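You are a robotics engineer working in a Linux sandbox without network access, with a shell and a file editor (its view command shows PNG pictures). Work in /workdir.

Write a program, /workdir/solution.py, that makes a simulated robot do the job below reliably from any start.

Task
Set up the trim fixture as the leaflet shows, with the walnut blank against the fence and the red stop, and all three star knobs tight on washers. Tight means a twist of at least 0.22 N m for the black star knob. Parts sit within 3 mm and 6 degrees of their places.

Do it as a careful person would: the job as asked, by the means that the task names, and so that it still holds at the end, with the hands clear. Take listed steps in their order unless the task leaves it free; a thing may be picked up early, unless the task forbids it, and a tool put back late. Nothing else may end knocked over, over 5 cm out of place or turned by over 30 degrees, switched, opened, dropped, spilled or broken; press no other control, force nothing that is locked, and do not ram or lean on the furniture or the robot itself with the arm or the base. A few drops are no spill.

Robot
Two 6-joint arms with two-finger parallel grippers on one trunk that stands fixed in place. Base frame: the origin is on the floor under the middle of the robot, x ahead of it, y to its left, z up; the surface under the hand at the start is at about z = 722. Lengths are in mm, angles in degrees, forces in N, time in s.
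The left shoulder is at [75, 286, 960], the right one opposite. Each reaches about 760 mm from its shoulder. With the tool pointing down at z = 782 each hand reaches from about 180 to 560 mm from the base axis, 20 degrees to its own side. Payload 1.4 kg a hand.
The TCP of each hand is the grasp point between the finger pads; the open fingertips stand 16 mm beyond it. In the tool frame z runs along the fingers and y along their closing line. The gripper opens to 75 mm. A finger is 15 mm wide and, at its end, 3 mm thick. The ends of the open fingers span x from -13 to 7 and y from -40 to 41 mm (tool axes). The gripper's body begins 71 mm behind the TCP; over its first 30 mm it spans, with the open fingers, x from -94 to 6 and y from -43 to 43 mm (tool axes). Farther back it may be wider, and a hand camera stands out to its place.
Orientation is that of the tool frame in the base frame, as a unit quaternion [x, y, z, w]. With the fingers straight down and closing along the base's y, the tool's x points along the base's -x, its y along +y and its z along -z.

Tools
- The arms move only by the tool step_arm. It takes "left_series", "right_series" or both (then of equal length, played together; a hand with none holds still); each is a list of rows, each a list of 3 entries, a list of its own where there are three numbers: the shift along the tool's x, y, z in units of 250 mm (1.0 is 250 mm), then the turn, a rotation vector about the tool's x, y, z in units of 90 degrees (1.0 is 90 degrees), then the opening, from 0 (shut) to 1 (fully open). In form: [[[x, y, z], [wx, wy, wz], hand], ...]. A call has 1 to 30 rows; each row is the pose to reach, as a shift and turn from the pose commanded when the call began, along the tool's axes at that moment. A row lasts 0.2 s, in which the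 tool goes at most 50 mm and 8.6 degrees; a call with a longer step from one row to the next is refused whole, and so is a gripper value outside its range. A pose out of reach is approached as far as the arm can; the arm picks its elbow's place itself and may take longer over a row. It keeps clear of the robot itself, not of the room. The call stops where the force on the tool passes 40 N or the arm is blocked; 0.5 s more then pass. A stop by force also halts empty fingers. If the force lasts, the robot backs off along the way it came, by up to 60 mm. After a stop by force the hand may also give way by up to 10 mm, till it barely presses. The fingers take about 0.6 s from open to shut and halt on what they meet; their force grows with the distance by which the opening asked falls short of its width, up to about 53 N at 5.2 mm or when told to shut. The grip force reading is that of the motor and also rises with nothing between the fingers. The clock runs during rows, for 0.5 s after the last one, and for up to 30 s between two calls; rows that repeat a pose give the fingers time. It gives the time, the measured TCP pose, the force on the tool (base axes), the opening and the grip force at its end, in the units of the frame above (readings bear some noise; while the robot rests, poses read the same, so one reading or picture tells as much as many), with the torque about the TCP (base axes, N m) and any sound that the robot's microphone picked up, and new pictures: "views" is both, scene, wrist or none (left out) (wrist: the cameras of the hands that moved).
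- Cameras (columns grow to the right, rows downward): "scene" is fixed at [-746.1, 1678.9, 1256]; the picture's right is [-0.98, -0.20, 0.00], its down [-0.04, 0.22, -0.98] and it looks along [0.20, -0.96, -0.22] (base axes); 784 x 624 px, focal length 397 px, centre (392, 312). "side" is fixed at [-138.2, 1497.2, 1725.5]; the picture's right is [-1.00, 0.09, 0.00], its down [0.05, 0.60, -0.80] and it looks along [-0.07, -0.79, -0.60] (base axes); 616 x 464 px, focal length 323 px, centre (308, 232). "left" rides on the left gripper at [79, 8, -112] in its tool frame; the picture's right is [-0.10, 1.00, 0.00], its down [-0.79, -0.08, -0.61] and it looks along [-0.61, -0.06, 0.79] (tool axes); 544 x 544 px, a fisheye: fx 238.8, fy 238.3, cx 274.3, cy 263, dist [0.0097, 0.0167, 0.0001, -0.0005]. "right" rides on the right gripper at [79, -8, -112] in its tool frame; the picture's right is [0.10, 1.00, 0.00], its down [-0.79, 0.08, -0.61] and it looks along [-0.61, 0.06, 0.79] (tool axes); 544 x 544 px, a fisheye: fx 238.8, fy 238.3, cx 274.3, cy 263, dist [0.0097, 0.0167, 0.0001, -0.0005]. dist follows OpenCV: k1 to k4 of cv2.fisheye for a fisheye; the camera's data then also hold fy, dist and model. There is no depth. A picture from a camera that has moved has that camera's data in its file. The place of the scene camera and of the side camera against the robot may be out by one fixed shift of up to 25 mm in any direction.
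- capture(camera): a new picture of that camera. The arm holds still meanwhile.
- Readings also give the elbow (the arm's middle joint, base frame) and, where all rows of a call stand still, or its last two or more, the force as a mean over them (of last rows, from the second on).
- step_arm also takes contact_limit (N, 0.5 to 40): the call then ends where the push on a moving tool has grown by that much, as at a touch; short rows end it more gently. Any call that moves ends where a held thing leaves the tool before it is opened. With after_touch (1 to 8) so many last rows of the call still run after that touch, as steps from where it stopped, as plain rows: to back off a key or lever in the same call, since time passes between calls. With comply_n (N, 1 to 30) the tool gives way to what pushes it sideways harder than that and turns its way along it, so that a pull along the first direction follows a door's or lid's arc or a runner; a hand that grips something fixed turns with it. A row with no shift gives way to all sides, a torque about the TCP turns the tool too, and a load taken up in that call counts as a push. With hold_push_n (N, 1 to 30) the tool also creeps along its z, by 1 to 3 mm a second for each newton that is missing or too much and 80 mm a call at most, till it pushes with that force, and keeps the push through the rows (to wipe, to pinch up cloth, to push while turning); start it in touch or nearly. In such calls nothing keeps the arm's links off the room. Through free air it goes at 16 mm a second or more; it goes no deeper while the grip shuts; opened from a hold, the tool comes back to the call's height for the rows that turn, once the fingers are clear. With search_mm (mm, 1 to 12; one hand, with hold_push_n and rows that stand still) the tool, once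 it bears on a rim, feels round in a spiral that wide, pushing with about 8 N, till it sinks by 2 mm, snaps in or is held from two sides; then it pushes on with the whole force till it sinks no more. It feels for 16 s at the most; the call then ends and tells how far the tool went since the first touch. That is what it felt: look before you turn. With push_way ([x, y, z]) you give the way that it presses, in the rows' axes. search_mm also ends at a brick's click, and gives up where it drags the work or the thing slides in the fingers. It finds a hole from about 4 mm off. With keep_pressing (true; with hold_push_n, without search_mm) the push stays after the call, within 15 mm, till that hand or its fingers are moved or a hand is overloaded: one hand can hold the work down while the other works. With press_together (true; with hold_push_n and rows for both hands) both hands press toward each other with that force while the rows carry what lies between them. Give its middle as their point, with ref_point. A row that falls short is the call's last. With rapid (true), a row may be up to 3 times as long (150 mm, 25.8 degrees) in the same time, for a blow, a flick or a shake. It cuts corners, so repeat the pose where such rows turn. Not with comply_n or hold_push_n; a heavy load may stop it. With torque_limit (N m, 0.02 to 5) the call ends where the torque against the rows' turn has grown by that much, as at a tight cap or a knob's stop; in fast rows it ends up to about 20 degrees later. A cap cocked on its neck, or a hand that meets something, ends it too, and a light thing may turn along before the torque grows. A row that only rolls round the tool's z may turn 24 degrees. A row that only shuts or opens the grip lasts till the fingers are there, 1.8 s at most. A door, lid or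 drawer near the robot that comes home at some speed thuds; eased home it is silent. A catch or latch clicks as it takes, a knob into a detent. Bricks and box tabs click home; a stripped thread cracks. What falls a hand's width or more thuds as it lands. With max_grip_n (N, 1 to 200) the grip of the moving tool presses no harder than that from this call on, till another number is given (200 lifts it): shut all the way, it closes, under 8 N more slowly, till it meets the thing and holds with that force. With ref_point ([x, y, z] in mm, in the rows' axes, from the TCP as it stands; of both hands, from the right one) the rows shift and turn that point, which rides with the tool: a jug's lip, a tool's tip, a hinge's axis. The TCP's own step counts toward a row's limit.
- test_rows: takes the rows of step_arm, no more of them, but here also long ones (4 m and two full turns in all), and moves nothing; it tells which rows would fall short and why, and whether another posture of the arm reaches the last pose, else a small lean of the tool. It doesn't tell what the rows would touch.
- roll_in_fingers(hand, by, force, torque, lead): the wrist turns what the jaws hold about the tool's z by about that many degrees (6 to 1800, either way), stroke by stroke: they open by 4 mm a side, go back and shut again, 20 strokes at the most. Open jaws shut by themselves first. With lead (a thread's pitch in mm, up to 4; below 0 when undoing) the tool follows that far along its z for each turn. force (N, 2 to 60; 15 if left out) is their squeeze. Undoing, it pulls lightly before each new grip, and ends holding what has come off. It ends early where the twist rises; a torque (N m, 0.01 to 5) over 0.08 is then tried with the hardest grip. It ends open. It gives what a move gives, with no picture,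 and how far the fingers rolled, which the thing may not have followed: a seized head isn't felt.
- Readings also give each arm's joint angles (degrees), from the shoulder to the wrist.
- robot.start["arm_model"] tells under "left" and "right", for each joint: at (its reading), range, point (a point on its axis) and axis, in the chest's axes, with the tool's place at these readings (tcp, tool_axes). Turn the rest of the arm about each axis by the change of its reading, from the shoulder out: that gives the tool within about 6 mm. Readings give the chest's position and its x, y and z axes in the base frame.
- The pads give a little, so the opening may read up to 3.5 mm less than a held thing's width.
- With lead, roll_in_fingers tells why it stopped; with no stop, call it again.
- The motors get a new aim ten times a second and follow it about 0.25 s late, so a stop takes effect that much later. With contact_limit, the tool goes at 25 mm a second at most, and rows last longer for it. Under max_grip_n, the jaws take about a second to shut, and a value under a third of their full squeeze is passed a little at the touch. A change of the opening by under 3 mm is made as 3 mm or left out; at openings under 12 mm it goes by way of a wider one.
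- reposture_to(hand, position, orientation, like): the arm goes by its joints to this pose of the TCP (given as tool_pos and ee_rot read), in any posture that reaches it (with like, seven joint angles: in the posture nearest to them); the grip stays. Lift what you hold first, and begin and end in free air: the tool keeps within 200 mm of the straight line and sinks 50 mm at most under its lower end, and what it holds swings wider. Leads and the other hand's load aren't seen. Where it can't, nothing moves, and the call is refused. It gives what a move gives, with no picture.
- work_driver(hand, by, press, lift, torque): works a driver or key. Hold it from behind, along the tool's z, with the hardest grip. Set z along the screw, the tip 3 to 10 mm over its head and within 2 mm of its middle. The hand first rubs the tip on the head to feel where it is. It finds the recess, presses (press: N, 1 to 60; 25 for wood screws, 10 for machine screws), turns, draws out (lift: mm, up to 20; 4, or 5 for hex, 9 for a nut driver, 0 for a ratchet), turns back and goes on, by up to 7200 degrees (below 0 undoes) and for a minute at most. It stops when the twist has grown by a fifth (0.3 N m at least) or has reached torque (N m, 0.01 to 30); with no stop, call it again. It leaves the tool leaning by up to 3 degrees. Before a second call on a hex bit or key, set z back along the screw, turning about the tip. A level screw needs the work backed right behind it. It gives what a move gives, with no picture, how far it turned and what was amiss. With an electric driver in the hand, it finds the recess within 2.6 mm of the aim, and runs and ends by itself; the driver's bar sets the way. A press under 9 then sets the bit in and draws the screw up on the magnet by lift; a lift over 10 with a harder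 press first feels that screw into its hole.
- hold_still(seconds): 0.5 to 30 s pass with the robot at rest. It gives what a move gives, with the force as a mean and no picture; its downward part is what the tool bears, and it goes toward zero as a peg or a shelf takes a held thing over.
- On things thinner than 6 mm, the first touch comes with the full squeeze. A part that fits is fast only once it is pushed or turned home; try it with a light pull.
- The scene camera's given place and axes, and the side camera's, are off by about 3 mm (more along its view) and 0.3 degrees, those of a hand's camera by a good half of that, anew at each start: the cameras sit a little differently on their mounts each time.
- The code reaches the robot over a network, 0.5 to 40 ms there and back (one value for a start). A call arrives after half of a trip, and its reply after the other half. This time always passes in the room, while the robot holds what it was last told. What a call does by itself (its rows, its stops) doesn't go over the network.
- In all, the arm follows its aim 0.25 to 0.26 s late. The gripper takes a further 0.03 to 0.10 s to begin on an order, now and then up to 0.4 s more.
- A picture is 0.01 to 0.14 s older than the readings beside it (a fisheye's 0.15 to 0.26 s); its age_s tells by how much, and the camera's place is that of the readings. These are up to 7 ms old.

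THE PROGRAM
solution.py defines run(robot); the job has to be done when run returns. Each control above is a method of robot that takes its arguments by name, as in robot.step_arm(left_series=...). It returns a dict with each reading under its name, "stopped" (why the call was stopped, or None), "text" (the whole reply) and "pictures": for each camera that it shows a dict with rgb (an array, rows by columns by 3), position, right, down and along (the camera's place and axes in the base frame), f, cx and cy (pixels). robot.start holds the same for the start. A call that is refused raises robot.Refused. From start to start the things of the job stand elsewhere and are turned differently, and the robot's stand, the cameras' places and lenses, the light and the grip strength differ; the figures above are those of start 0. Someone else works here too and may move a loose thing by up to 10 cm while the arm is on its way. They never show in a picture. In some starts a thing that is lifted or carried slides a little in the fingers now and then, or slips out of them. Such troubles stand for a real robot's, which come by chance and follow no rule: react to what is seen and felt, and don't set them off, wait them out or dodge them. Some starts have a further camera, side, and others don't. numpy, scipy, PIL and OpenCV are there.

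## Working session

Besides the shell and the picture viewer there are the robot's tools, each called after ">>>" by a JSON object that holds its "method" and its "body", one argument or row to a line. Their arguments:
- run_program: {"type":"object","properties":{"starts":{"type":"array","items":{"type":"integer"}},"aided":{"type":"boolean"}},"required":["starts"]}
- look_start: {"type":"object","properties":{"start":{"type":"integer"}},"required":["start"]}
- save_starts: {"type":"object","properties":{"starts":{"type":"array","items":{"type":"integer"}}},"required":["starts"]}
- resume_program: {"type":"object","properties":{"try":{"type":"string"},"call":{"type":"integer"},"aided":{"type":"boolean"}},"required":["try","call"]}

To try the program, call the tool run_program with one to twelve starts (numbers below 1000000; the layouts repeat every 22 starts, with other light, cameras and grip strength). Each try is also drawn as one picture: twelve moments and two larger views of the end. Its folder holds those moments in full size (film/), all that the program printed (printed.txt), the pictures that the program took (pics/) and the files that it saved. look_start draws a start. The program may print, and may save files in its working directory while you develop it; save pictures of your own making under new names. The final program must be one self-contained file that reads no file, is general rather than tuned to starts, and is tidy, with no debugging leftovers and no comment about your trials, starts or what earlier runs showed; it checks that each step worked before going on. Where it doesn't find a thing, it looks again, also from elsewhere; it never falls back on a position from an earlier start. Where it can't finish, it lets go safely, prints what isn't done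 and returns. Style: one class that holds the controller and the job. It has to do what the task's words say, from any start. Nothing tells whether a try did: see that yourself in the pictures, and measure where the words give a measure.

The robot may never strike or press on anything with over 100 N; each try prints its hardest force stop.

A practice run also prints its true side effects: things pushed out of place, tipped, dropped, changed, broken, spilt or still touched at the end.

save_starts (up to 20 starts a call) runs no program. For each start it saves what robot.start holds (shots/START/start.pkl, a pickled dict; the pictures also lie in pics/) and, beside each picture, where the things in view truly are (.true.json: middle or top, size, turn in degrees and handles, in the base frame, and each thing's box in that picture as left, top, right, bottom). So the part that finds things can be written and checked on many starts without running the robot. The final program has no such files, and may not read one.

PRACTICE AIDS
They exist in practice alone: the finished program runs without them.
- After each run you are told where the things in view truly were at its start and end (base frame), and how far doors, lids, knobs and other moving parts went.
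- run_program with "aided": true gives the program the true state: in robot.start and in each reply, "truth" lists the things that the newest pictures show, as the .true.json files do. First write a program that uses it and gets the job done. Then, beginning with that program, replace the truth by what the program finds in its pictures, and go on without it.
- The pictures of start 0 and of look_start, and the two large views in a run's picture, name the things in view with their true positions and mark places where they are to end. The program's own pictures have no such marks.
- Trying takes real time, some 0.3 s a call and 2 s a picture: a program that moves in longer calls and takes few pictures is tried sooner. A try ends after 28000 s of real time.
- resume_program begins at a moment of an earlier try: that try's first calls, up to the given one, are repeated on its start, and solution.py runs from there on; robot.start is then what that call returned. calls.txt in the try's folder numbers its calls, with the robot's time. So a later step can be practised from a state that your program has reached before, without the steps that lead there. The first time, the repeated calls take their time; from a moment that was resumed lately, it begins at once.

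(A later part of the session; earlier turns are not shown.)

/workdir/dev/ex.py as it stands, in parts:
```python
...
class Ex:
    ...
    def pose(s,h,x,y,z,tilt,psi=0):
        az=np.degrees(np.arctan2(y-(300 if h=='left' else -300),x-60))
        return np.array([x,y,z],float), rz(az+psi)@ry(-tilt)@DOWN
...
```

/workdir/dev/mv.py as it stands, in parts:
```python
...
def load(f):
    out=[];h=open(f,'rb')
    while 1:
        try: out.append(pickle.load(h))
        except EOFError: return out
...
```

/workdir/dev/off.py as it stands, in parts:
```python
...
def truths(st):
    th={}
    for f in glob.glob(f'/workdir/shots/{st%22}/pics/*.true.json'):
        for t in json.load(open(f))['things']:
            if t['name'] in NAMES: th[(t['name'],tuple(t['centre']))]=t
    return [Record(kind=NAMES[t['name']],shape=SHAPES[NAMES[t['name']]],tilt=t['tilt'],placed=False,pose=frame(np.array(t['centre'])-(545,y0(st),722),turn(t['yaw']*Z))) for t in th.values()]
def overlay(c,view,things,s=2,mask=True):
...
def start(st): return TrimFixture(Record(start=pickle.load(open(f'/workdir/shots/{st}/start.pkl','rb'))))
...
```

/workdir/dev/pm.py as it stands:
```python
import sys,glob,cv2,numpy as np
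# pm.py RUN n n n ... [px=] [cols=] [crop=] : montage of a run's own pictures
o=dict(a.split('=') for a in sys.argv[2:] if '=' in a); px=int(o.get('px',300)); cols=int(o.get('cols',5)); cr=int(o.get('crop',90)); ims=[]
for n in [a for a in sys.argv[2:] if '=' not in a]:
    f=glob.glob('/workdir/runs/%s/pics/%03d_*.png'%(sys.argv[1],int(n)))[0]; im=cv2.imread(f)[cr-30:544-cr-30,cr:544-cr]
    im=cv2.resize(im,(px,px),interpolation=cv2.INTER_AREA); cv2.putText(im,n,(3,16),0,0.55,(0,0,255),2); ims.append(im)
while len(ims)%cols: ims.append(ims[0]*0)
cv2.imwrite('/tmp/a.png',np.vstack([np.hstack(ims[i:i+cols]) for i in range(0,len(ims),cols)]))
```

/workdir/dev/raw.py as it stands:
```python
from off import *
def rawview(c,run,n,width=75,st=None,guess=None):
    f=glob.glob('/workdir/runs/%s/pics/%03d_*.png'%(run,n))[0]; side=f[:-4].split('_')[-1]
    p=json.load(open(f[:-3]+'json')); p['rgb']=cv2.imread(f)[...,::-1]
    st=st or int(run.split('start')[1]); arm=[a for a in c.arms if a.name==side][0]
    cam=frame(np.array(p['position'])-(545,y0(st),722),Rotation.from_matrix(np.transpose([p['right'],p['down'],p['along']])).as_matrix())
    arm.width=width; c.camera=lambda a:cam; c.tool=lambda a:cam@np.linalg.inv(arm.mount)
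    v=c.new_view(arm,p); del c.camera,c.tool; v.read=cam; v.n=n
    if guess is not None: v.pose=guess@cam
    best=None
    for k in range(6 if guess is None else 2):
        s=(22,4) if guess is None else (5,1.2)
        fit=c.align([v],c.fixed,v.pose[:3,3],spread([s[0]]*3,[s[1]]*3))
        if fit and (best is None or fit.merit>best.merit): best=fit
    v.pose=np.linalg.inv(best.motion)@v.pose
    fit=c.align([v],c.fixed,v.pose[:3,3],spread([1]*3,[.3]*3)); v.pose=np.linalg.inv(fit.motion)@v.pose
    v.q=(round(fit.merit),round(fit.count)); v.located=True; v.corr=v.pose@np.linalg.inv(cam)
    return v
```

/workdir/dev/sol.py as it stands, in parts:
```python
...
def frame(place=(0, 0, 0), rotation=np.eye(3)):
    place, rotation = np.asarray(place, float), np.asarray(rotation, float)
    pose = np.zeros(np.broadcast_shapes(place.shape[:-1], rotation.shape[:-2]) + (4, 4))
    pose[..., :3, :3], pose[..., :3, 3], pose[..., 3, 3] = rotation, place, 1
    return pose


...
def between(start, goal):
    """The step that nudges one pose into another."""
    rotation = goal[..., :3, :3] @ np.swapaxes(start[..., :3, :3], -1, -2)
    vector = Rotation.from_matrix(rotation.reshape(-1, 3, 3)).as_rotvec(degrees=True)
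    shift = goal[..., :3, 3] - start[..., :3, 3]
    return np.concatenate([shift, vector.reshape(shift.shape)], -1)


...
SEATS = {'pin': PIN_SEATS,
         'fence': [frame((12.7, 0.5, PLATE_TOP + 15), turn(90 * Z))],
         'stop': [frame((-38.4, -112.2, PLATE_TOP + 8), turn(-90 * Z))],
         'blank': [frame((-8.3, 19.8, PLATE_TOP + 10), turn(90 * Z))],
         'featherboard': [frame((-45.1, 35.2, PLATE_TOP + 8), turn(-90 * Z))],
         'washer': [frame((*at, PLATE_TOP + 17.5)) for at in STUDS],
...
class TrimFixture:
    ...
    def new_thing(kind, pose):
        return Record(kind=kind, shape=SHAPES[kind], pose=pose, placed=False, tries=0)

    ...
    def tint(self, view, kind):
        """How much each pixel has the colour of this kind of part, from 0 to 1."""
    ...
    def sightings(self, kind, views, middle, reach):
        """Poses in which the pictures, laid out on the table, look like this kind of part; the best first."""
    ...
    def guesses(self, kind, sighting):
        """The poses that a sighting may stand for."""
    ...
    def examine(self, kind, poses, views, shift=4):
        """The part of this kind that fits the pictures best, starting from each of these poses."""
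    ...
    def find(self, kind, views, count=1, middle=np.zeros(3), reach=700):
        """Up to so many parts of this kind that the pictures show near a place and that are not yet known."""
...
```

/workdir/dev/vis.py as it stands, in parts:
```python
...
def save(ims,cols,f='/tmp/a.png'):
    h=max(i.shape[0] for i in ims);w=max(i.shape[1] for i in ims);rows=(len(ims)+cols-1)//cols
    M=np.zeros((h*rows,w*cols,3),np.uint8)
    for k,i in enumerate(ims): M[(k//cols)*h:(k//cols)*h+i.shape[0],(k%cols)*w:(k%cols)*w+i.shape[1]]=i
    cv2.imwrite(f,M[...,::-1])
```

View /tmp/a.png

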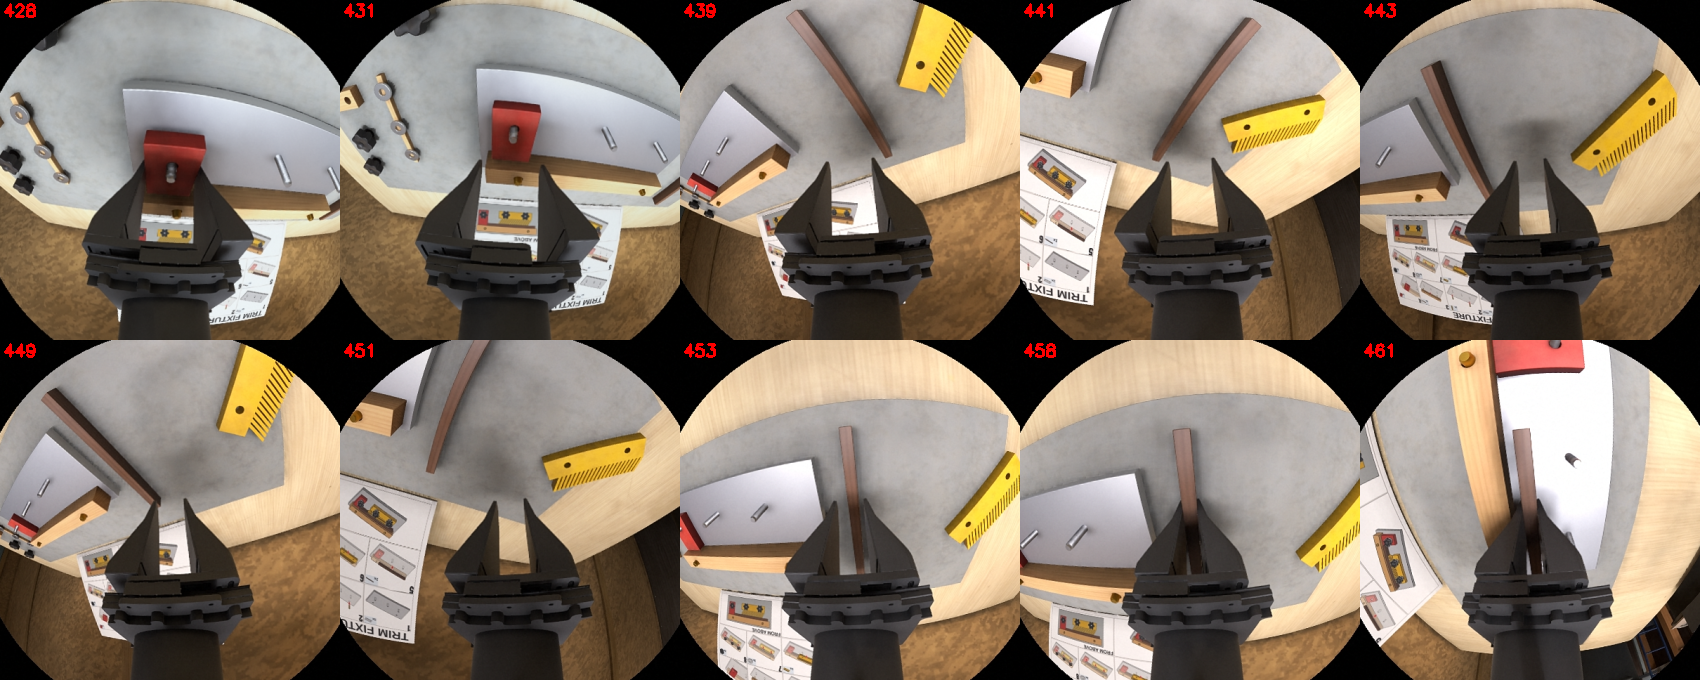

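```bash
cd /workdir; cat > dev/t52.py <<'E'
from raw import *
c=start(0); c.parts=[c.new_thing(k,s) for k in ('pin','fence','stop') for s in SEATS[k]]
for p in c.parts: p.placed=True
c.parts+=[t for t in truths(1019) if t.kind=='featherboard']
V=pickle.load(open('/tmp/v1019.pkl','rb'))
V[451]=rawview(c,'031_start1019',451,24,guess=V[441].corr); print(V[451].q,between(V[451].read,V[451].pose)); pickle.dump(V,open('/tmp/v1019.pkl','wb'))
ims=[]
for n in (439,441,449,451,453):
    v=V[n]; ims.append(cv2.resize(np.dstack([c.tint(v,'blank')*255]*3).astype(np.uint8)//2+v.image.astype(np.uint8)//2,(380,380)))
print(V[441].tints[None][100:125:4,395:420:3].reshape(-1,4).round(2).tolist())
save(ims,5)
E
cd dev; export OMP_NUM_THREADS=1 OPENBLAS_NUM_THREADS=1; python3 t52.py
```

```text
(87, 133) [-12.9   7.8   1.5  -0.7  -4.3  -2.2]
[[-0.05000000074505806, -0.019999999552965164, 0.1899999976158142, 0.09000000357627869], [-0.05000000074505806, -0.009999999776482582, 0.20000000298023224, 0.10000000149011612], [-0.05000000074505806, -0.019999999552965164, 0.1899999976158142, 0.09000000357627869], [-0.03999999910593033, -0.009999999776482582, 0.18000000715255737, 0.07999999821186066], [-0.05000000074505806, -0.019999999552965164, 0.17000000178813934, 0.07000000029802322], [-0.03999999910593033, -0.009999999776482582, 0.17000000178813934, 0.07000000029802322], [-0.03999999910593033, -0.009999999776482582, 0.15000000596046448, 0.05000000074505806], [-0.03999999910593033, -0.009999999776482582, 0.1599999964237213, 0.05999999865889549], [-0.029999999329447746, -0.0, 0.1599999964237213, 0.05999999865889549], [-0.05999999865889549, -0.019999999552965164, 0.20000000298023224, 0.10000000149011612], [-0.05000000074505806, -0.009999999776482582, 0.18000000715255737, 0.07999999821186066], [-0.03999999910593033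, -0.009999999776482582, 0.15000000596046448, 0.05000000074505806], [-0.03999999910593033, -0.009999999776482582, 0.17000000178813934, 0.07000000029802322], [-0.03999999910593033, -0.009999999776482582, 0.15000000596046448, 0.05000000074505806], [-0.03999999910593033, -0.009999999776482582, 0.15000000596046448, 0.05000000074505806], [-0.03999999910593033, -0.009999999776482582, 0.17000000178813934, 0.07000000029802322], [-0.03999999910593033, -0.009999999776482582, 0.17000000178813934, 0.07000000029802322], [-0.029999999329447746, -0.009999999776482582, 0.17000000178813934, 0.07000000029802322], [-0.05999999865889549, -0.019999999552965164, 0.1899999976158142, 0.09000000357627869], [-0.05999999865889549, -0.019999999552965164, 0.18000000715255737, 0.07999999821186066], [-0.03999999910593033, -0.009999999776482582, 0.1599999964237213, 0.05999999865889549], [-0.03999999910593033, -0.009999999776482582, 0.17000000178813934, 0.07000000029802322], [-0.03999999910593033, -0.009999999776482582, 0.15000000596046448, 0.05000000074505806], [-0.03999999910593033, -0.009999999776482582, 0.17000000178813934, 0.07000000029802322], [-0.03999999910593033, -0.0, 0.1899999976158142, 0.09000000357627869], [-0.029999999329447746, -0.009999999776482582, 0.15000000596046448, 0.05000000074505806], [-0.019999999552965164, -0.0, 0.15000000596046448, 0.05000000074505806], [-0.05000000074505806, -0.009999999776482582, 0.15000000596046448, 0.05000000074505806], [-0.03999999910593033, -0.009999999776482582, 0.17000000178813934, 0.07000000029802322], [-0.029999999329447746, -0.009999999776482582, 0.17000000178813934, 0.07000000029802322], [-0.029999999329447746, -0.009999999776482582, 0.15000000596046448, 0.05000000074505806], [-0.03999999910593033, -0.009999999776482582, 0.1599999964237213, 0.05999999865889549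], [-0.029999999329447746, -0.0, 0.17000000178813934, 0.07000000029802322], [-0.019999999552965164, -0.0, 0.14000000059604645, 0.03999999910593033], [-0.019999999552965164, -0.0, 0.14000000059604645, 0.03999999910593033], [-0.019999999552965164, -0.009999999776482582, 0.12999999523162842, 0.029999999329447746], [-0.03999999910593033, -0.009999999776482582, 0.1599999964237213, 0.05999999865889549], [-0.029999999329447746, -0.009999999776482582, 0.17000000178813934, 0.07000000029802322], [-0.029999999329447746, -0.0, 0.1599999964237213, 0.05999999865889549], [-0.029999999329447746, -0.0, 0.17000000178813934, 0.07000000029802322], [-0.019999999552965164, -0.0, 0.1599999964237213, 0.05999999865889549], [-0.019999999552965164, -0.0, 0.14000000059604645, 0.03999999910593033], [-0.029999999329447746, -0.0, 0.15000000596046448, 0.05000000074505806], [-0.03999999910593033, -0.009999999776482582, 0.18000000715255737, 0.07999999821186066], [-0.03999999910593033, -0.0, 0.17000000178813934, 0.07000000029802322], [-0.03999999910593033, -0.019999999552965164, 0.14000000059604645, 0.03999999910593033], [-0.03999999910593033, -0.009999999776482582, 0.15000000596046448, 0.05000000074505806], [-0.03999999910593033, -0.009999999776482582, 0.18000000715255737, 0.07999999821186066], [-0.029999999329447746, -0.009999999776482582, 0.18000000715255737, 0.07999999821186066], [-0.029999999329447746, -0.009999999776482582, 0.1599999964237213, 0.05999999865889549], [-0.019999999552965164, 0.0, 0.1599999964237213, 0.05999999865889549], [-0.029999999329447746, -0.009999999776482582, 0.1599999964237213, 0.05999999865889549], [-0.05000000074505806, -0.009999999776482582, 0.17000000178813934, 0.07000000029802322], [-0.05000000074505806, -0.009999999776482582, 0.1599999964237213, 0.05999999865889549], [-0.029999999329447746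, -0.009999999776482582, 0.11999999731779099, 0.019999999552965164], [-0.019999999552965164, -0.0, 0.11999999731779099, 0.019999999552965164], [-0.019999999552965164, 0.0, 0.10999999940395355, 0.009999999776482582], [-0.029999999329447746, -0.0, 0.15000000596046448, 0.05000000074505806], [-0.029999999329447746, 0.0, 0.14000000059604645, 0.03999999910593033], [-0.029999999329447746, -0.0, 0.15000000596046448, 0.05000000074505806], [-0.029999999329447746, -0.0, 0.1599999964237213, 0.05999999865889549], [-0.03999999910593033, -0.009999999776482582, 0.15000000596046448, 0.05000000074505806], [-0.05000000074505806, -0.009999999776482582, 0.15000000596046448, 0.05000000074505806]]
```

View /tmp/a.png

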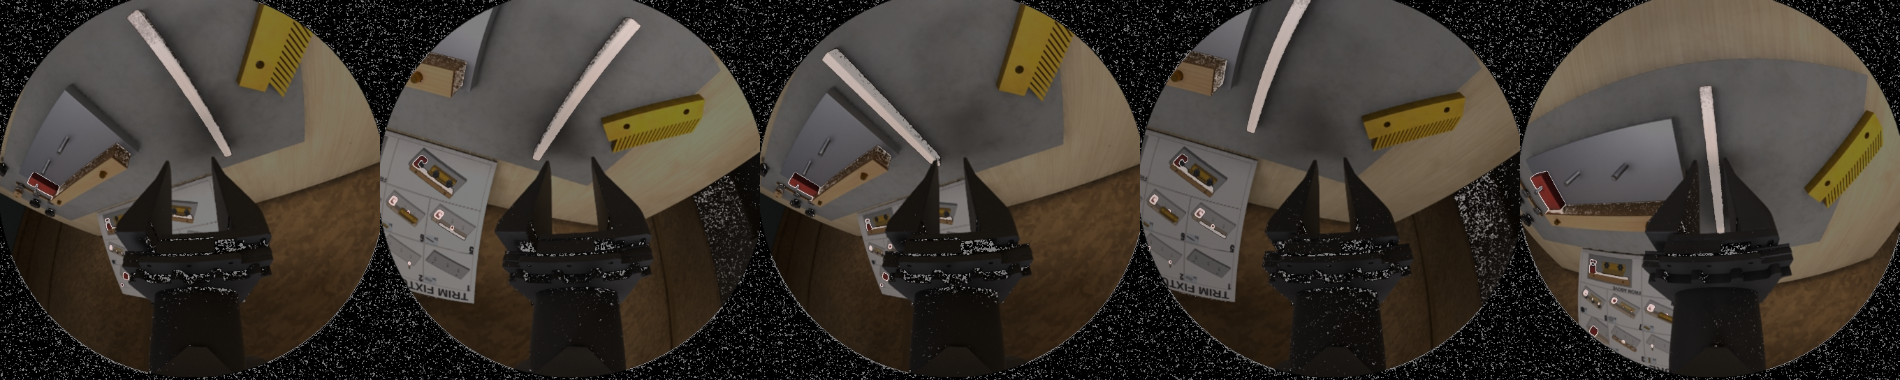

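```bash
cd /workdir; cat > dev/t52.py <<'E'
from raw import *
c=start(0); c.parts=[c.new_thing(k,s) for k in ('pin','fence','stop') for s in SEATS[k]]
for p in c.parts: p.placed=True
for a in c.arms: a.stand=frame((-545,-90,-722))
c.parts+=[t for t in truths(1019) if t.kind=='featherboard']
V=pickle.load(open('/tmp/v1019.pkl','rb'))
def show(p): return (round(float(p.likeness),2),p.pose[:3,3].round(1).tolist(),np.degrees(np.arctan2(p.pose[1,0],p.pose[0,0])).round(1),int(np.degrees(np.arccos(abs(p.pose[2,2])))))
F=c.find('blank',[V[439],V[441]],1,np.array([0,270,25]),260); print(show(F[0])); at=F[0].pose[:3,3]
vs=[V[449],V[451]]
S=c.sightings('blank',vs,at,260); print([s[:3,3].round().tolist() for s in S])
for g in c.guesses('blank',S[0]): print(g[:3,3],show(c.examine('blank',[g],vs)))
F=c.find('blank',vs,1,at,260); print(show(F[0]))
save([overlay(c,v,F,1) for v in vs+[V[453]]],3)
E
cd dev; export OMP_NUM_THREADS=1 OPENBLAS_NUM_THREADS=1; python3 t52.py
```

```text
(0.52, [-0.2, 265.2, 23.1], np.float64(-0.0), 0)
[[-17.0, 185.0, 22.0], [-92.0, 182.0, 22.0], [-113.0, 179.0, 22.0], [64.0, 182.0, 22.0], [91.0, 179.0, 22.0], [16.0, 185.0, 22.0], [127.0, 203.0, 22.0], [-134.0, 173.0, 22.0], [-146.0, 347.0, 22.0], [145.0, 113.0, 22.0], [-152.0, 383.0, 22.0]]
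[-53.2 185.2  22. ] (0.31, [-54.0, 187.6, 22.5], np.float64(0.0), 0)
[-41.2 185.2  22. ] (0.29, [-41.6, 187.7, 22.6], np.float64(0.0), 0)
[-29.2 185.2  22. ] (0.41, [-23.6, 187.7, 22.7], np.float64(-0.0), 0)
[-17.2 185.2  22. ] (0.46, [-23.0, 187.6, 22.6], np.float64(-0.0), 0)
[ -5.2 185.2  22. ] (0.28, [-5.8, 187.6, 22.7], np.float64(-0.1), 0)
[  6.8 185.2  22. ] (0.27, [5.5, 187.6, 22.7], np.float64(-0.1), 0)
[ 18.8 185.2  22. ] (0.24, [19.1, 187.5, 22.7], np.float64(-0.2), 0)
[-53.2 185.2  18. ] (0.2, [-52.9, 180.4, 11.7], np.float64(-0.1), 67)
[-41.2 185.2  18. ] (0.15, [-41.5, 182.8, 17.7], np.float64(-0.4), 89)
[-29.2 185.2  18. ] (0.15, [-30.0, 182.8, 17.8], np.float64(-0.4), 89)
[-17.2 185.2  18. ] (0.21, [-15.0, 182.7, 17.8], np.float64(-0.2), 89)
[ -5.2 185.2  18. ] (0.19, [-14.0, 182.6, 17.6], np.float64(-0.3), 89)
[  6.8 185.2  18. ] (0.14, [5.9, 182.6, 17.8], np.float64(-0.2), 89)
[ 18.8 185.2  18. ] (0.12, [18.9, 182.4, 17.7], np.float64(-0.1), 89)
(0.5, [-65.9, 187.2, 21.8], np.float64(-0.2), 0)
```

View /tmp/a.png

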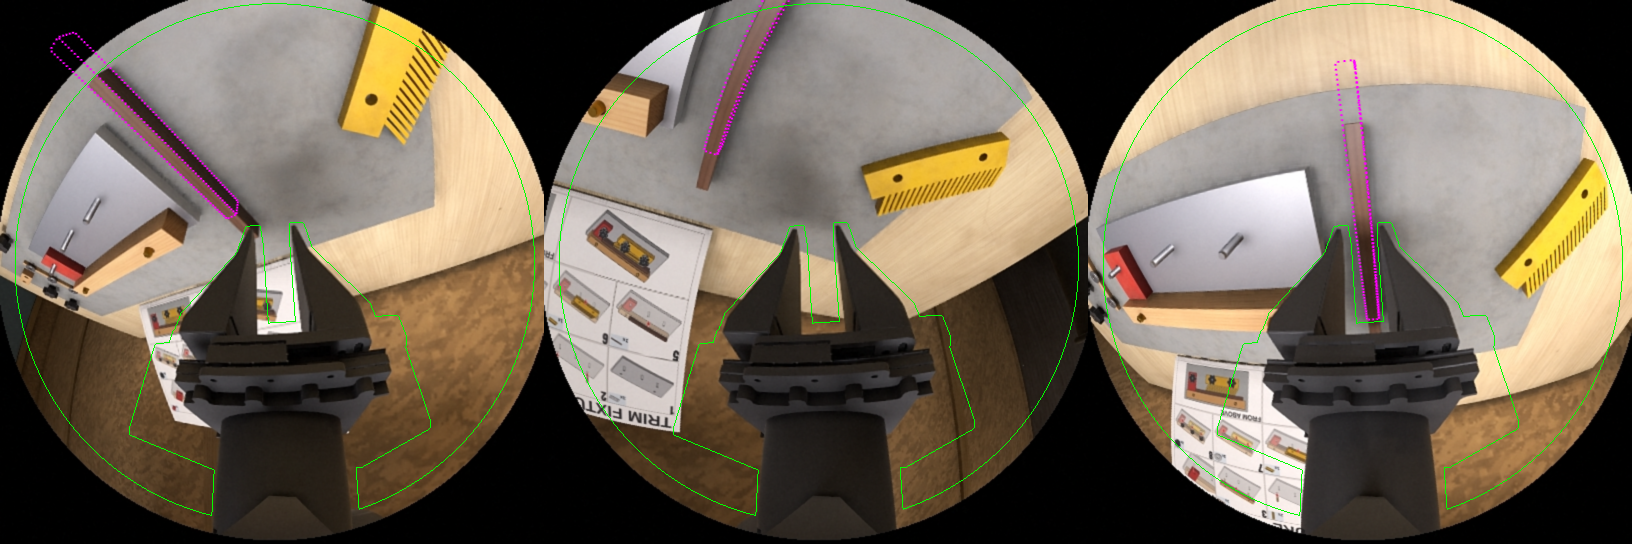

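```bash
cd /workdir; grep -n -A12 "def butt_up" runs/031_start1026/solution.py; for f in runs/02[2-9]*/log.txt; do r=$(basename $(dirname $f)); grep -A1 "SEAT blank" $f | tr '\n' ' ' | sed -E "s/[0-9]+ +SEAT blank//g; s/[0-9]+ +seat-truth [12] \[[^]]*\]//g; s/'TRUE', //g; s/, \{.*\}//g" | cut -c1-150 | sed "s/^/$r /"; echo; done | grep "\[" | cut -c1-150 | head -50
```

```text
1426:    def butt_up(self, blank, seat):
1427-        """Brings the blank up to the stop and the fence in turn until it meets both; gives pictures of it."""
1428-        for _ in range(4):
1429-            self.push_to_stop(blank)
1430-            self.squeeze_to_fence(blank)
1431-            views = self.close_views(seat[:3, 3])
1432-            misfit = self.misfit(blank, seat, views)
1433-            tail, goal = self.free_end(blank)
1434-            if misfit > 8 or tail[1] < goal + 1.4:
1435-                break
1436-        return views
1437-
1438-    def way_to_press(self, part, shift, spot_costs):
022_start242  0.74 [-0.2 -0.6  0.6 -0.5  0.   0.1]  ([-8.0, 19.0, 39.0], 90.0, 0) 
022_start243  0.61 [-0.6  0.4  0.2 -0.2 -0.1  0. ]  ([-9.0, 20.0, 39.0], -90.0, 0) 
022_start244  0.65 [-0.8  0.4  0.4 -0.6  0.   0.2]  ([-9.0, 20.0, 39.0], -90.0, 0) 
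022_start245  0.62 [ 0.2 -0.6  0.5 -0.7  0.1  0.1]  ([-8.0, 19.0, 39.0], -90.0, 0) 
022_start247  0.67 [-0.5 -1.6  0.8 -0.5  0.   0.4]  ([-8.0, 18.0, 39.0], -90.0, 0) 
022_start250  0.75 [ 0.9 -1.7  0.2 -0.2  0.  -0. ]  ([-8.0, 18.0, 39.0], 90.0, 0) 
022_start251  0.7 [-0.1 -0.3  0.  -0.4  0.   0.1]  ([-8.0, 20.0, 39.0], -90.0, 0) 
022_start253  0.67 [-0.2  0.3  0.   0.  -0.  -0. ]  ([-9.0, 20.0, 39.0], 90.0, 0) 
022_start254  0.61 [-0.5  0.3  0.9 -1.1 -0.1  0.2]  ([-9.0, 20.0, 39.0], 90.0, 0) 
022_start256  0.62 [ 1.8  0.2 -0.1  0.   0.1 -0. ]  ([-9.0, 19.0, 39.0], -90.0, 0) 
022_start260  0.56 [-0.6  0.4  0.2 -0.2 -0.1  0.1]  ([-9.0, 20.0, 39.0], -90.0, 0) 
024_start269  0.67 [ 0.8  0.8  0.3 -0.1  0.1  0.1]  ([-8.0, 20.0, 39.0], -90.0, 0) 
024_start270  0.63 [-0.6  0.1  0.1 -0.1 -0.1 -0. ]  ([-9.0, 19.0, 39.0], -90.0, 0) 
024_start272  0.7 [ 0.  -0.   0.4 -0.5  0.   0.1]  ([-8.0, 20.0, 39.0], -90.0, 0) 
024_start274  0.63 [-0.5  0.4 -0.2 -0.5 -0.   0. ]  ([-9.0, 20.0, 39.0], -90.0, 0) 
024_start277  0.7 [ 0.2  0.4  0.3 -0.4  0.   0. ]  ([-8.0, 20.0, 39.0], -90.0, 0) 
024_start279  0.71 [-0.4  0.9 -0.4 -0.5 -0.   0. ]  ([-9.0, 21.0, 39.0], -90.0, 0) 
024_start280  0.67 [ 0.1  0.4  0.  -0.1  0.   0.2]  ([-8.0, 20.0, 39.0], -90.0, 0) 
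024_start281  0.64 [-0.1  0.1  0.1 -0.1 -0.   0. ]  ([-8.0, 20.0, 39.0], -90.0, 0) 
024_start283  0.67 [-0.4  1.2  0.6 -0.7 -0.   0.1]  ([-9.0, 21.0, 39.0], 90.0, 0) 
024_start285  0.62 [-0.6  0.7  0.  -0.5 -0.   0.1]  ([-9.0, 20.0, 39.0], -90.0, 0) 
025_start271  0.76 [-0.3 -0.7  0.2 -0.  -0.1  0.1]  ([-9.0, 19.0, 39.0], -90.0, 0) 
025_start278  0.45 [ 1.1  0.9 -0.4  0.1  0.  -0.2]  ([-8.0, 22.0, 39.0], -90.0, 0) 
025_start286  0.7 [-0.1 -0.4  0.2  0.1  0.  -0.3]  ([-9.0, 20.0, 39.0], 90.0, 0) 
025_start287  0.66 [-0.6  0.5 -0.   0.1 -0.1 -0. ]  ([-9.0, 20.0, 39.0], -90.0, 0) 
025_start288  0.72 [-0.4  1.6  0.4 -0.7  0.  -0.1]  ([-8.0, 21.0, 39.0], -90.0, 0) 
025_start289  0.65 [-0.8  1.2  1.5 -0.6  0.1 -0. ]  ([-9.0, 21.0, 39.0], -90.0, 0) 
025_start297  0.78 [-0.4  0.6  0.1 -0.1 -0.   0.1]  ([-9.0, 20.0, 39.0], 90.0, 0) 
025_start298  0.64 [ 0.6 -0.8 -0.4 -0.4  0.  -0.2]  ([-9.0, 20.0, 39.0], -90.0, 0) 
025_start300  0.71 [-0.1  1.2 -0.2 -0.2 -0.   0.1]  ([-9.0, 20.0, 39.0], -90.0, 0) 
025_start305  0.66 [-0.3  0.1 -0.3 -0.1 -0.   0.1]  ([-8.0, 20.0, 39.0], -90.0, 0) 
025_start306  0.71 [-0.3  2.7  0.  -0.  -0.   0. ]  ([-9.0, 22.0, 39.0], 90.0, 0) 
027_start306  0.76 [-0.2  0.6  0.7  0.1 -1.1 -0. ]  ([-8.0, 20.0, 39.0], 90.0, 0) 
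```

```bash
cd /workdir; grep -h squeezed runs/02[2-9]*/log.txt | awk '{print $3}' | sort -n | tr '\n' ' '; echo; L=$(ls runs/031_start1019/pics | grep png | awk -F_ '$1>=285 && $1<=365{print $1}' | head -15); echo $L; python3 dev/pm.py 031_start1019 $L px=330 cols=5 crop=40
```

```text
41.4 41.5 41.5 41.6 41.6 41.6 41.6 41.6 41.6 41.6 41.6 41.6 41.6 41.6 41.6 41.7 41.7 41.7 41.7 41.7 41.7 41.7 41.7 41.8 41.8 41.8 41.8 41.8 41.8 41.8 41.8 41.9 41.9 
287 294 296 299 303 306 309 314 316 318 338 340 342 358 361
```

View /tmp/a.png

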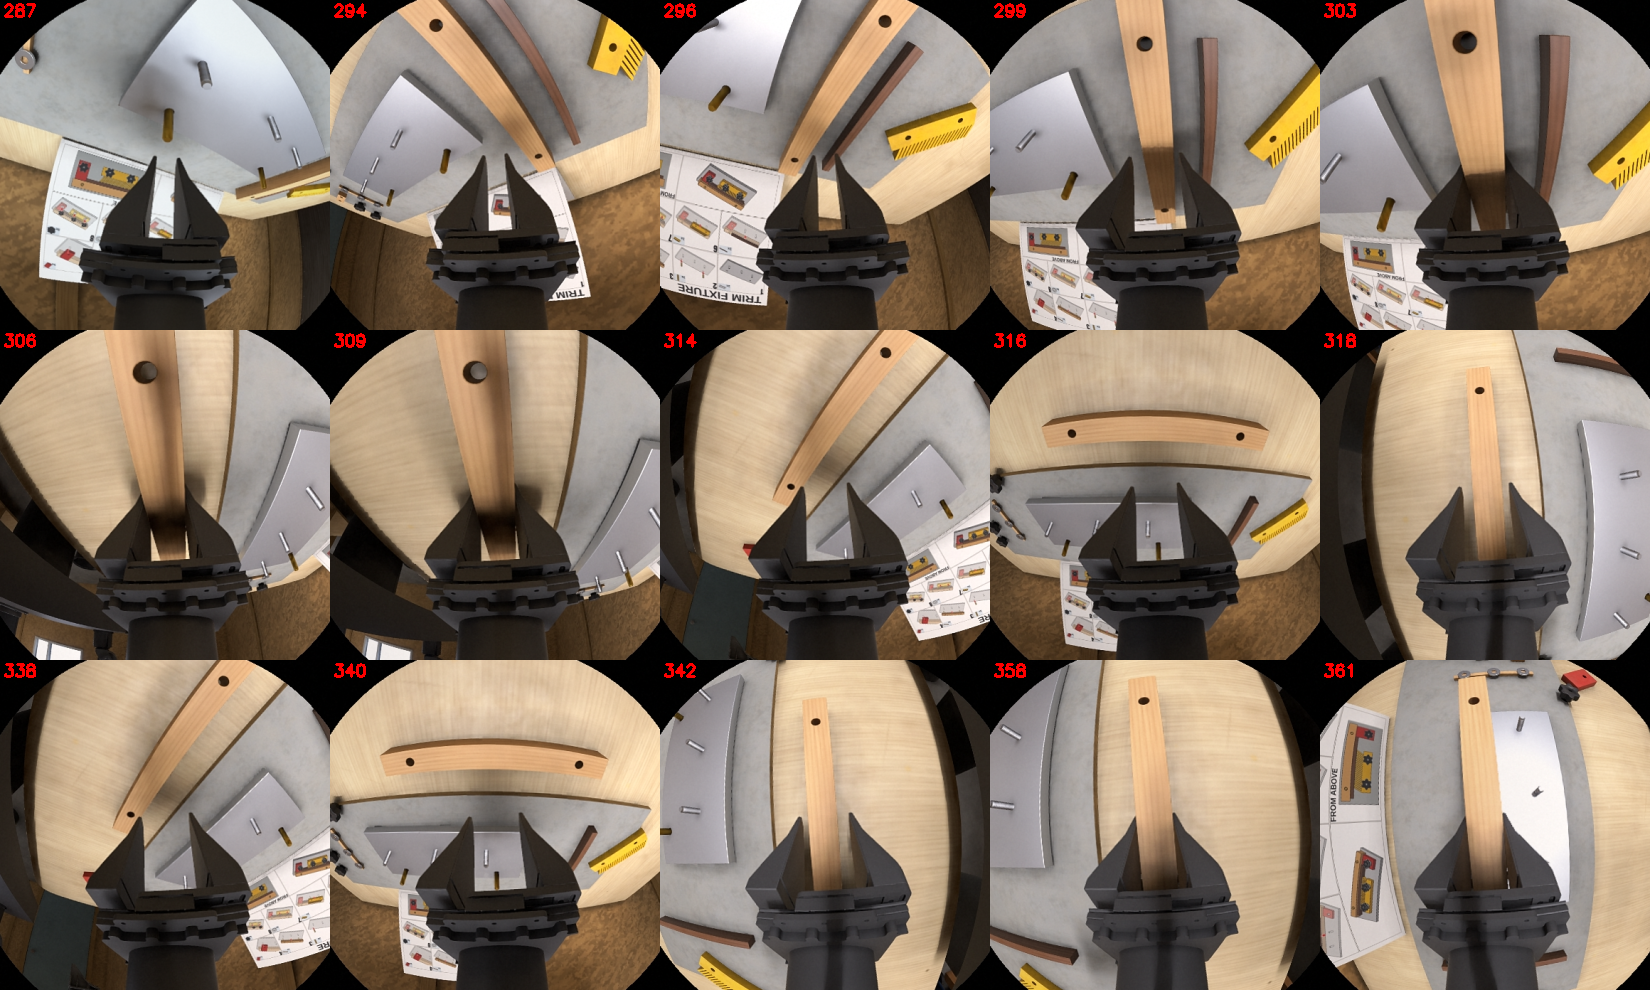

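```bash
cd /workdir; grep reposture runs/031_start1019/calls.txt | awk '{printf "%s(%s) ",$1,$2}' | cut -c1-500; echo; ls runs/031_start1019/pics | grep png | awk -F_ '$1<=290' | tr '\n' ' ' | sed 's/.png//g; s/_left/L/g; s/_right/R/g'; echo; for d in runs/031_*; do echo $d $(grep -c "stopped" $d/printed.txt) $(wc -l < $d/printed.txt); done | tr '\n' ';'; grep -h "MISHAP" runs/02[245]*/log.txt | cut -d' ' -f3- | cut -c1-70 | sort | uniq -c | sort -rn
```

```text
1(0.8) 3(2.5) 29(69.9) 31(71.7) 64(150.2) 67(154.5) 107(226.8) 110(231.2) 112(232.9) 210(394.9) 212(396.6) 251(458.6) 253(460.3) 293(547.9) 295(549.6) 358(644.8) 360(646.5) 388(697.8) 390(699.5) 399(720.1) 401(721.8) 507(896.6) 509(898.3) 527(946.4) 529(948.2) 535(963.0) 537(964.8) 543(979.6) 545(981.3) 551(996.0) 553(997.7) 559(1012.8) 561(1014.5) 564(1019.6) 566(1021.4) 

000L 000R 000_scene 000_side 005L 006R 010L 013L 015L 018L 020L 024R 027R 029R 032R 034R 042R 044R 047R 059R 062R 065R 069R 073R 077R 088R 090R 093R 100R 103R 106R 111R 116R 121R 123R 127L 141R 144R 146R 149R 153R 163R 167R 169R 172R 174R 177L 183L 186L 188L 190L 193L 195L 200L 204L 207L 209L 214L 219L 225L 230L 232L 234L 236L 240L 243L 250R 253R 255R 259R 262R 264R 270R 275R 280R 284R 287R 
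runs/031_start1014 0 2;runs/031_start1015 0 1;runs/031_start1016 0 1;runs/031_start1017 0 1;runs/031_start1019 1 10;runs/031_start1020 0 5;runs/031_start1021 0 1;runs/031_start1022 0 1;runs/031_start1024 0 1;runs/031_start1026 0 9;runs/031_start1029 0 1;runs/031_start1032 0 2;      8 the pin is no longer where it was
      7 the jaws missed the fence
      6 no loose washer is to be seen
      5 the stop is no longer where it was
      5 no loose stop is to be seen
      4 the right arm was stopped: stopped in row 27 (right hand): the force o
      4 the left arm was stopped: stopped in row 9 (left hand): the held thing
      4 the left arm was stopped: stopped in row 8 (left hand): the held thing
      4 neither hand can take the stop
      3 the featherboard is no longer where it was
      2 the washer is no longer where it was
      2 the stop would not go on
      2 the right arm was stopped: stopped in row 25 (right hand): the force o
      2 the knob is no longer where it was
      2 the jaws missed the washer
      2 the jaws missed the stop
      2 the fence is not on its seat
      2 the fence could not be lined up
      1 the right arm was stopped: stopped in row 9 (right hand): the held thi
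      1 the right arm was stopped: stopped in row 4 (right hand): the force on
      1 the right arm was stopped: stopped in row 26 (right hand): the force o
      1 the pin could not be lined up
      1 the left arm was stopped: stopped in row 9 (left hand): the force on t
      1 the left arm was stopped: stopped in row 7 (left hand): the held thing
      1 the left arm was stopped: stopped in row 6 (left hand): the held thing
      1 the left arm was stopped: stopped in row 4 (left hand): the held thing
      1 the left arm was stopped: stopped in row 20 (left hand): the force on 
      1 the knob would not go on
      1 the fence is no longer where it was
      1 the blank is no longer where it was
```

```bash
cd /workdir; python3 dev/pm.py 031_start1019 47 59 62 65 69 73 100 103 106 111 116 121 123 127 141 px=330 cols=5 crop=40; grep -B3 "MISHAP.*force o" runs/02[245]*/log.txt | grep -v view | cut -c1-130 | head -40
```

```text
runs/022_start247/log.txt-368   refine washer 17/40 [ 0.3  0.   0.   0.  -0.  -0. ] at [ -84.7 -262.1   21.3]
runs/022_start247/log.txt-368 hover washer 0.36
runs/022_start247/log.txt-368    hover-truth [ -84.7 -262.1   21.3] ('TRUE', [-85.0, -262.0, 21.0], -90.0, 0, {})
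runs/022_start247/log.txt:373 MISHAP the right arm was stopped: stopped in row 4 (right hand): the force on the tool passed its li
--
runs/022_start256/log.txt-1260   refine stop 50/82 [ 0.4  0.1 -0.   0.   0.1 -0. ] at [-242.8   32.2    8.7]
runs/022_start256/log.txt-1260 hover stop 0.52
runs/022_start256/log.txt-1260    hover-truth [-242.8   32.2    8.7] ('TRUE', [-243.0, 32.0, 8.0], -120.0, 0, {})
runs/022_start256/log.txt:1268 MISHAP the left arm was stopped: stopped in row 9 (left hand): the force on the tool passed its lim
--
runs/022_start259/log.txt-32   refine stop 64/108 [-0.1 -1.   0.2  0.2 -0.1 -0.3] at [ 144.  -272.7   20.2]
runs/022_start259/log.txt-32 hover stop 0.54
runs/022_start259/log.txt-32    hover-truth [ 144.  -272.7   20.2] ('TRUE', [143.0, -271.0, 20.0], 118.0, 0, {})
runs/022_start259/log.txt:38 MISHAP the right arm was stopped: stopped in row 26 (right hand): the force on the tool passed its li
--
runs/022_start259/log.txt-104   refine stop 64/109 [-0.3 -1.   0.4  0.2 -0.1 -0.6] at [ 143.8 -272.9   20.1]
runs/022_start259/log.txt-104 hover stop 0.53
runs/022_start259/log.txt-104    hover-truth [ 143.8 -272.9   20.1] ('TRUE', [143.0, -272.0, 20.0], 118.0, 0, {})
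runs/022_start259/log.txt:110 MISHAP the right arm was stopped: stopped in row 27 (right hand): the force on the tool passed its l
--
runs/022_start259/log.txt-118   refine stop 59/106 [-0.5 -1.1  0.3  0.2 -0.1 -0.9] at [ 143.7 -272.9   20.1]
runs/022_start259/log.txt-118 hover stop 0.5
runs/022_start259/log.txt-118    hover-truth [ 143.7 -272.9   20.1] ('TRUE', [143.0, -272.0, 20.0], 118.0, 0, {})
runs/022_start259/log.txt:125 MISHAP the right arm was stopped: stopped in row 27 (right hand): the force on the tool passed its l
--
runs/022_start259/log.txt-199   refine stop 66/110 [-0.5 -0.4  0.2  0.2 -0.2 -0.7] at [ 143.7 -272.1   20.1]
runs/022_start259/log.txt-199 hover stop 0.55
runs/022_start259/log.txt-199    hover-truth [ 143.7 -272.1   20.1] ('TRUE', [143.0, -272.0, 20.0], 118.0, 0, {})
runs/022_start259/log.txt:203 MISHAP the right arm was stopped: stopped in row 27 (right hand): the force on the tool passed its l
--
runs/022_start259/log.txt-211   refine stop 40/86 [-0.6 -0.8  0.4  0.2 -0.1 -0.2] at [ 143.9 -272.8   19.9]
runs/022_start259/log.txt-211 hover stop 0.41
runs/022_start259/log.txt-211    hover-truth [ 143.9 -272.8   19.9] ('TRUE', [143.0, -272.0, 20.0], 118.0, 0, {})
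runs/022_start259/log.txt:216 MISHAP the right arm was stopped: stopped in row 27 (right hand): the force on the tool passed its l
--
runs/025_start288/log.txt-39   refine stop 83/111 [-0.3 -1.9 -0.1  0.1 -0.1  0.2] at [142.3 -52.   19.7]
runs/025_start288/log.txt-39 hover stop 0.7
runs/025_start288/log.txt-39    hover-truth [142.3 -52.   19.7] ('TRUE', [142.0, -50.0, 20.0], 179.0, 0, {})
runs/025_start288/log.txt:44 MISHAP the left arm was stopped: stopped in row 20 (left hand): the force on the tool passed its limi
--
```

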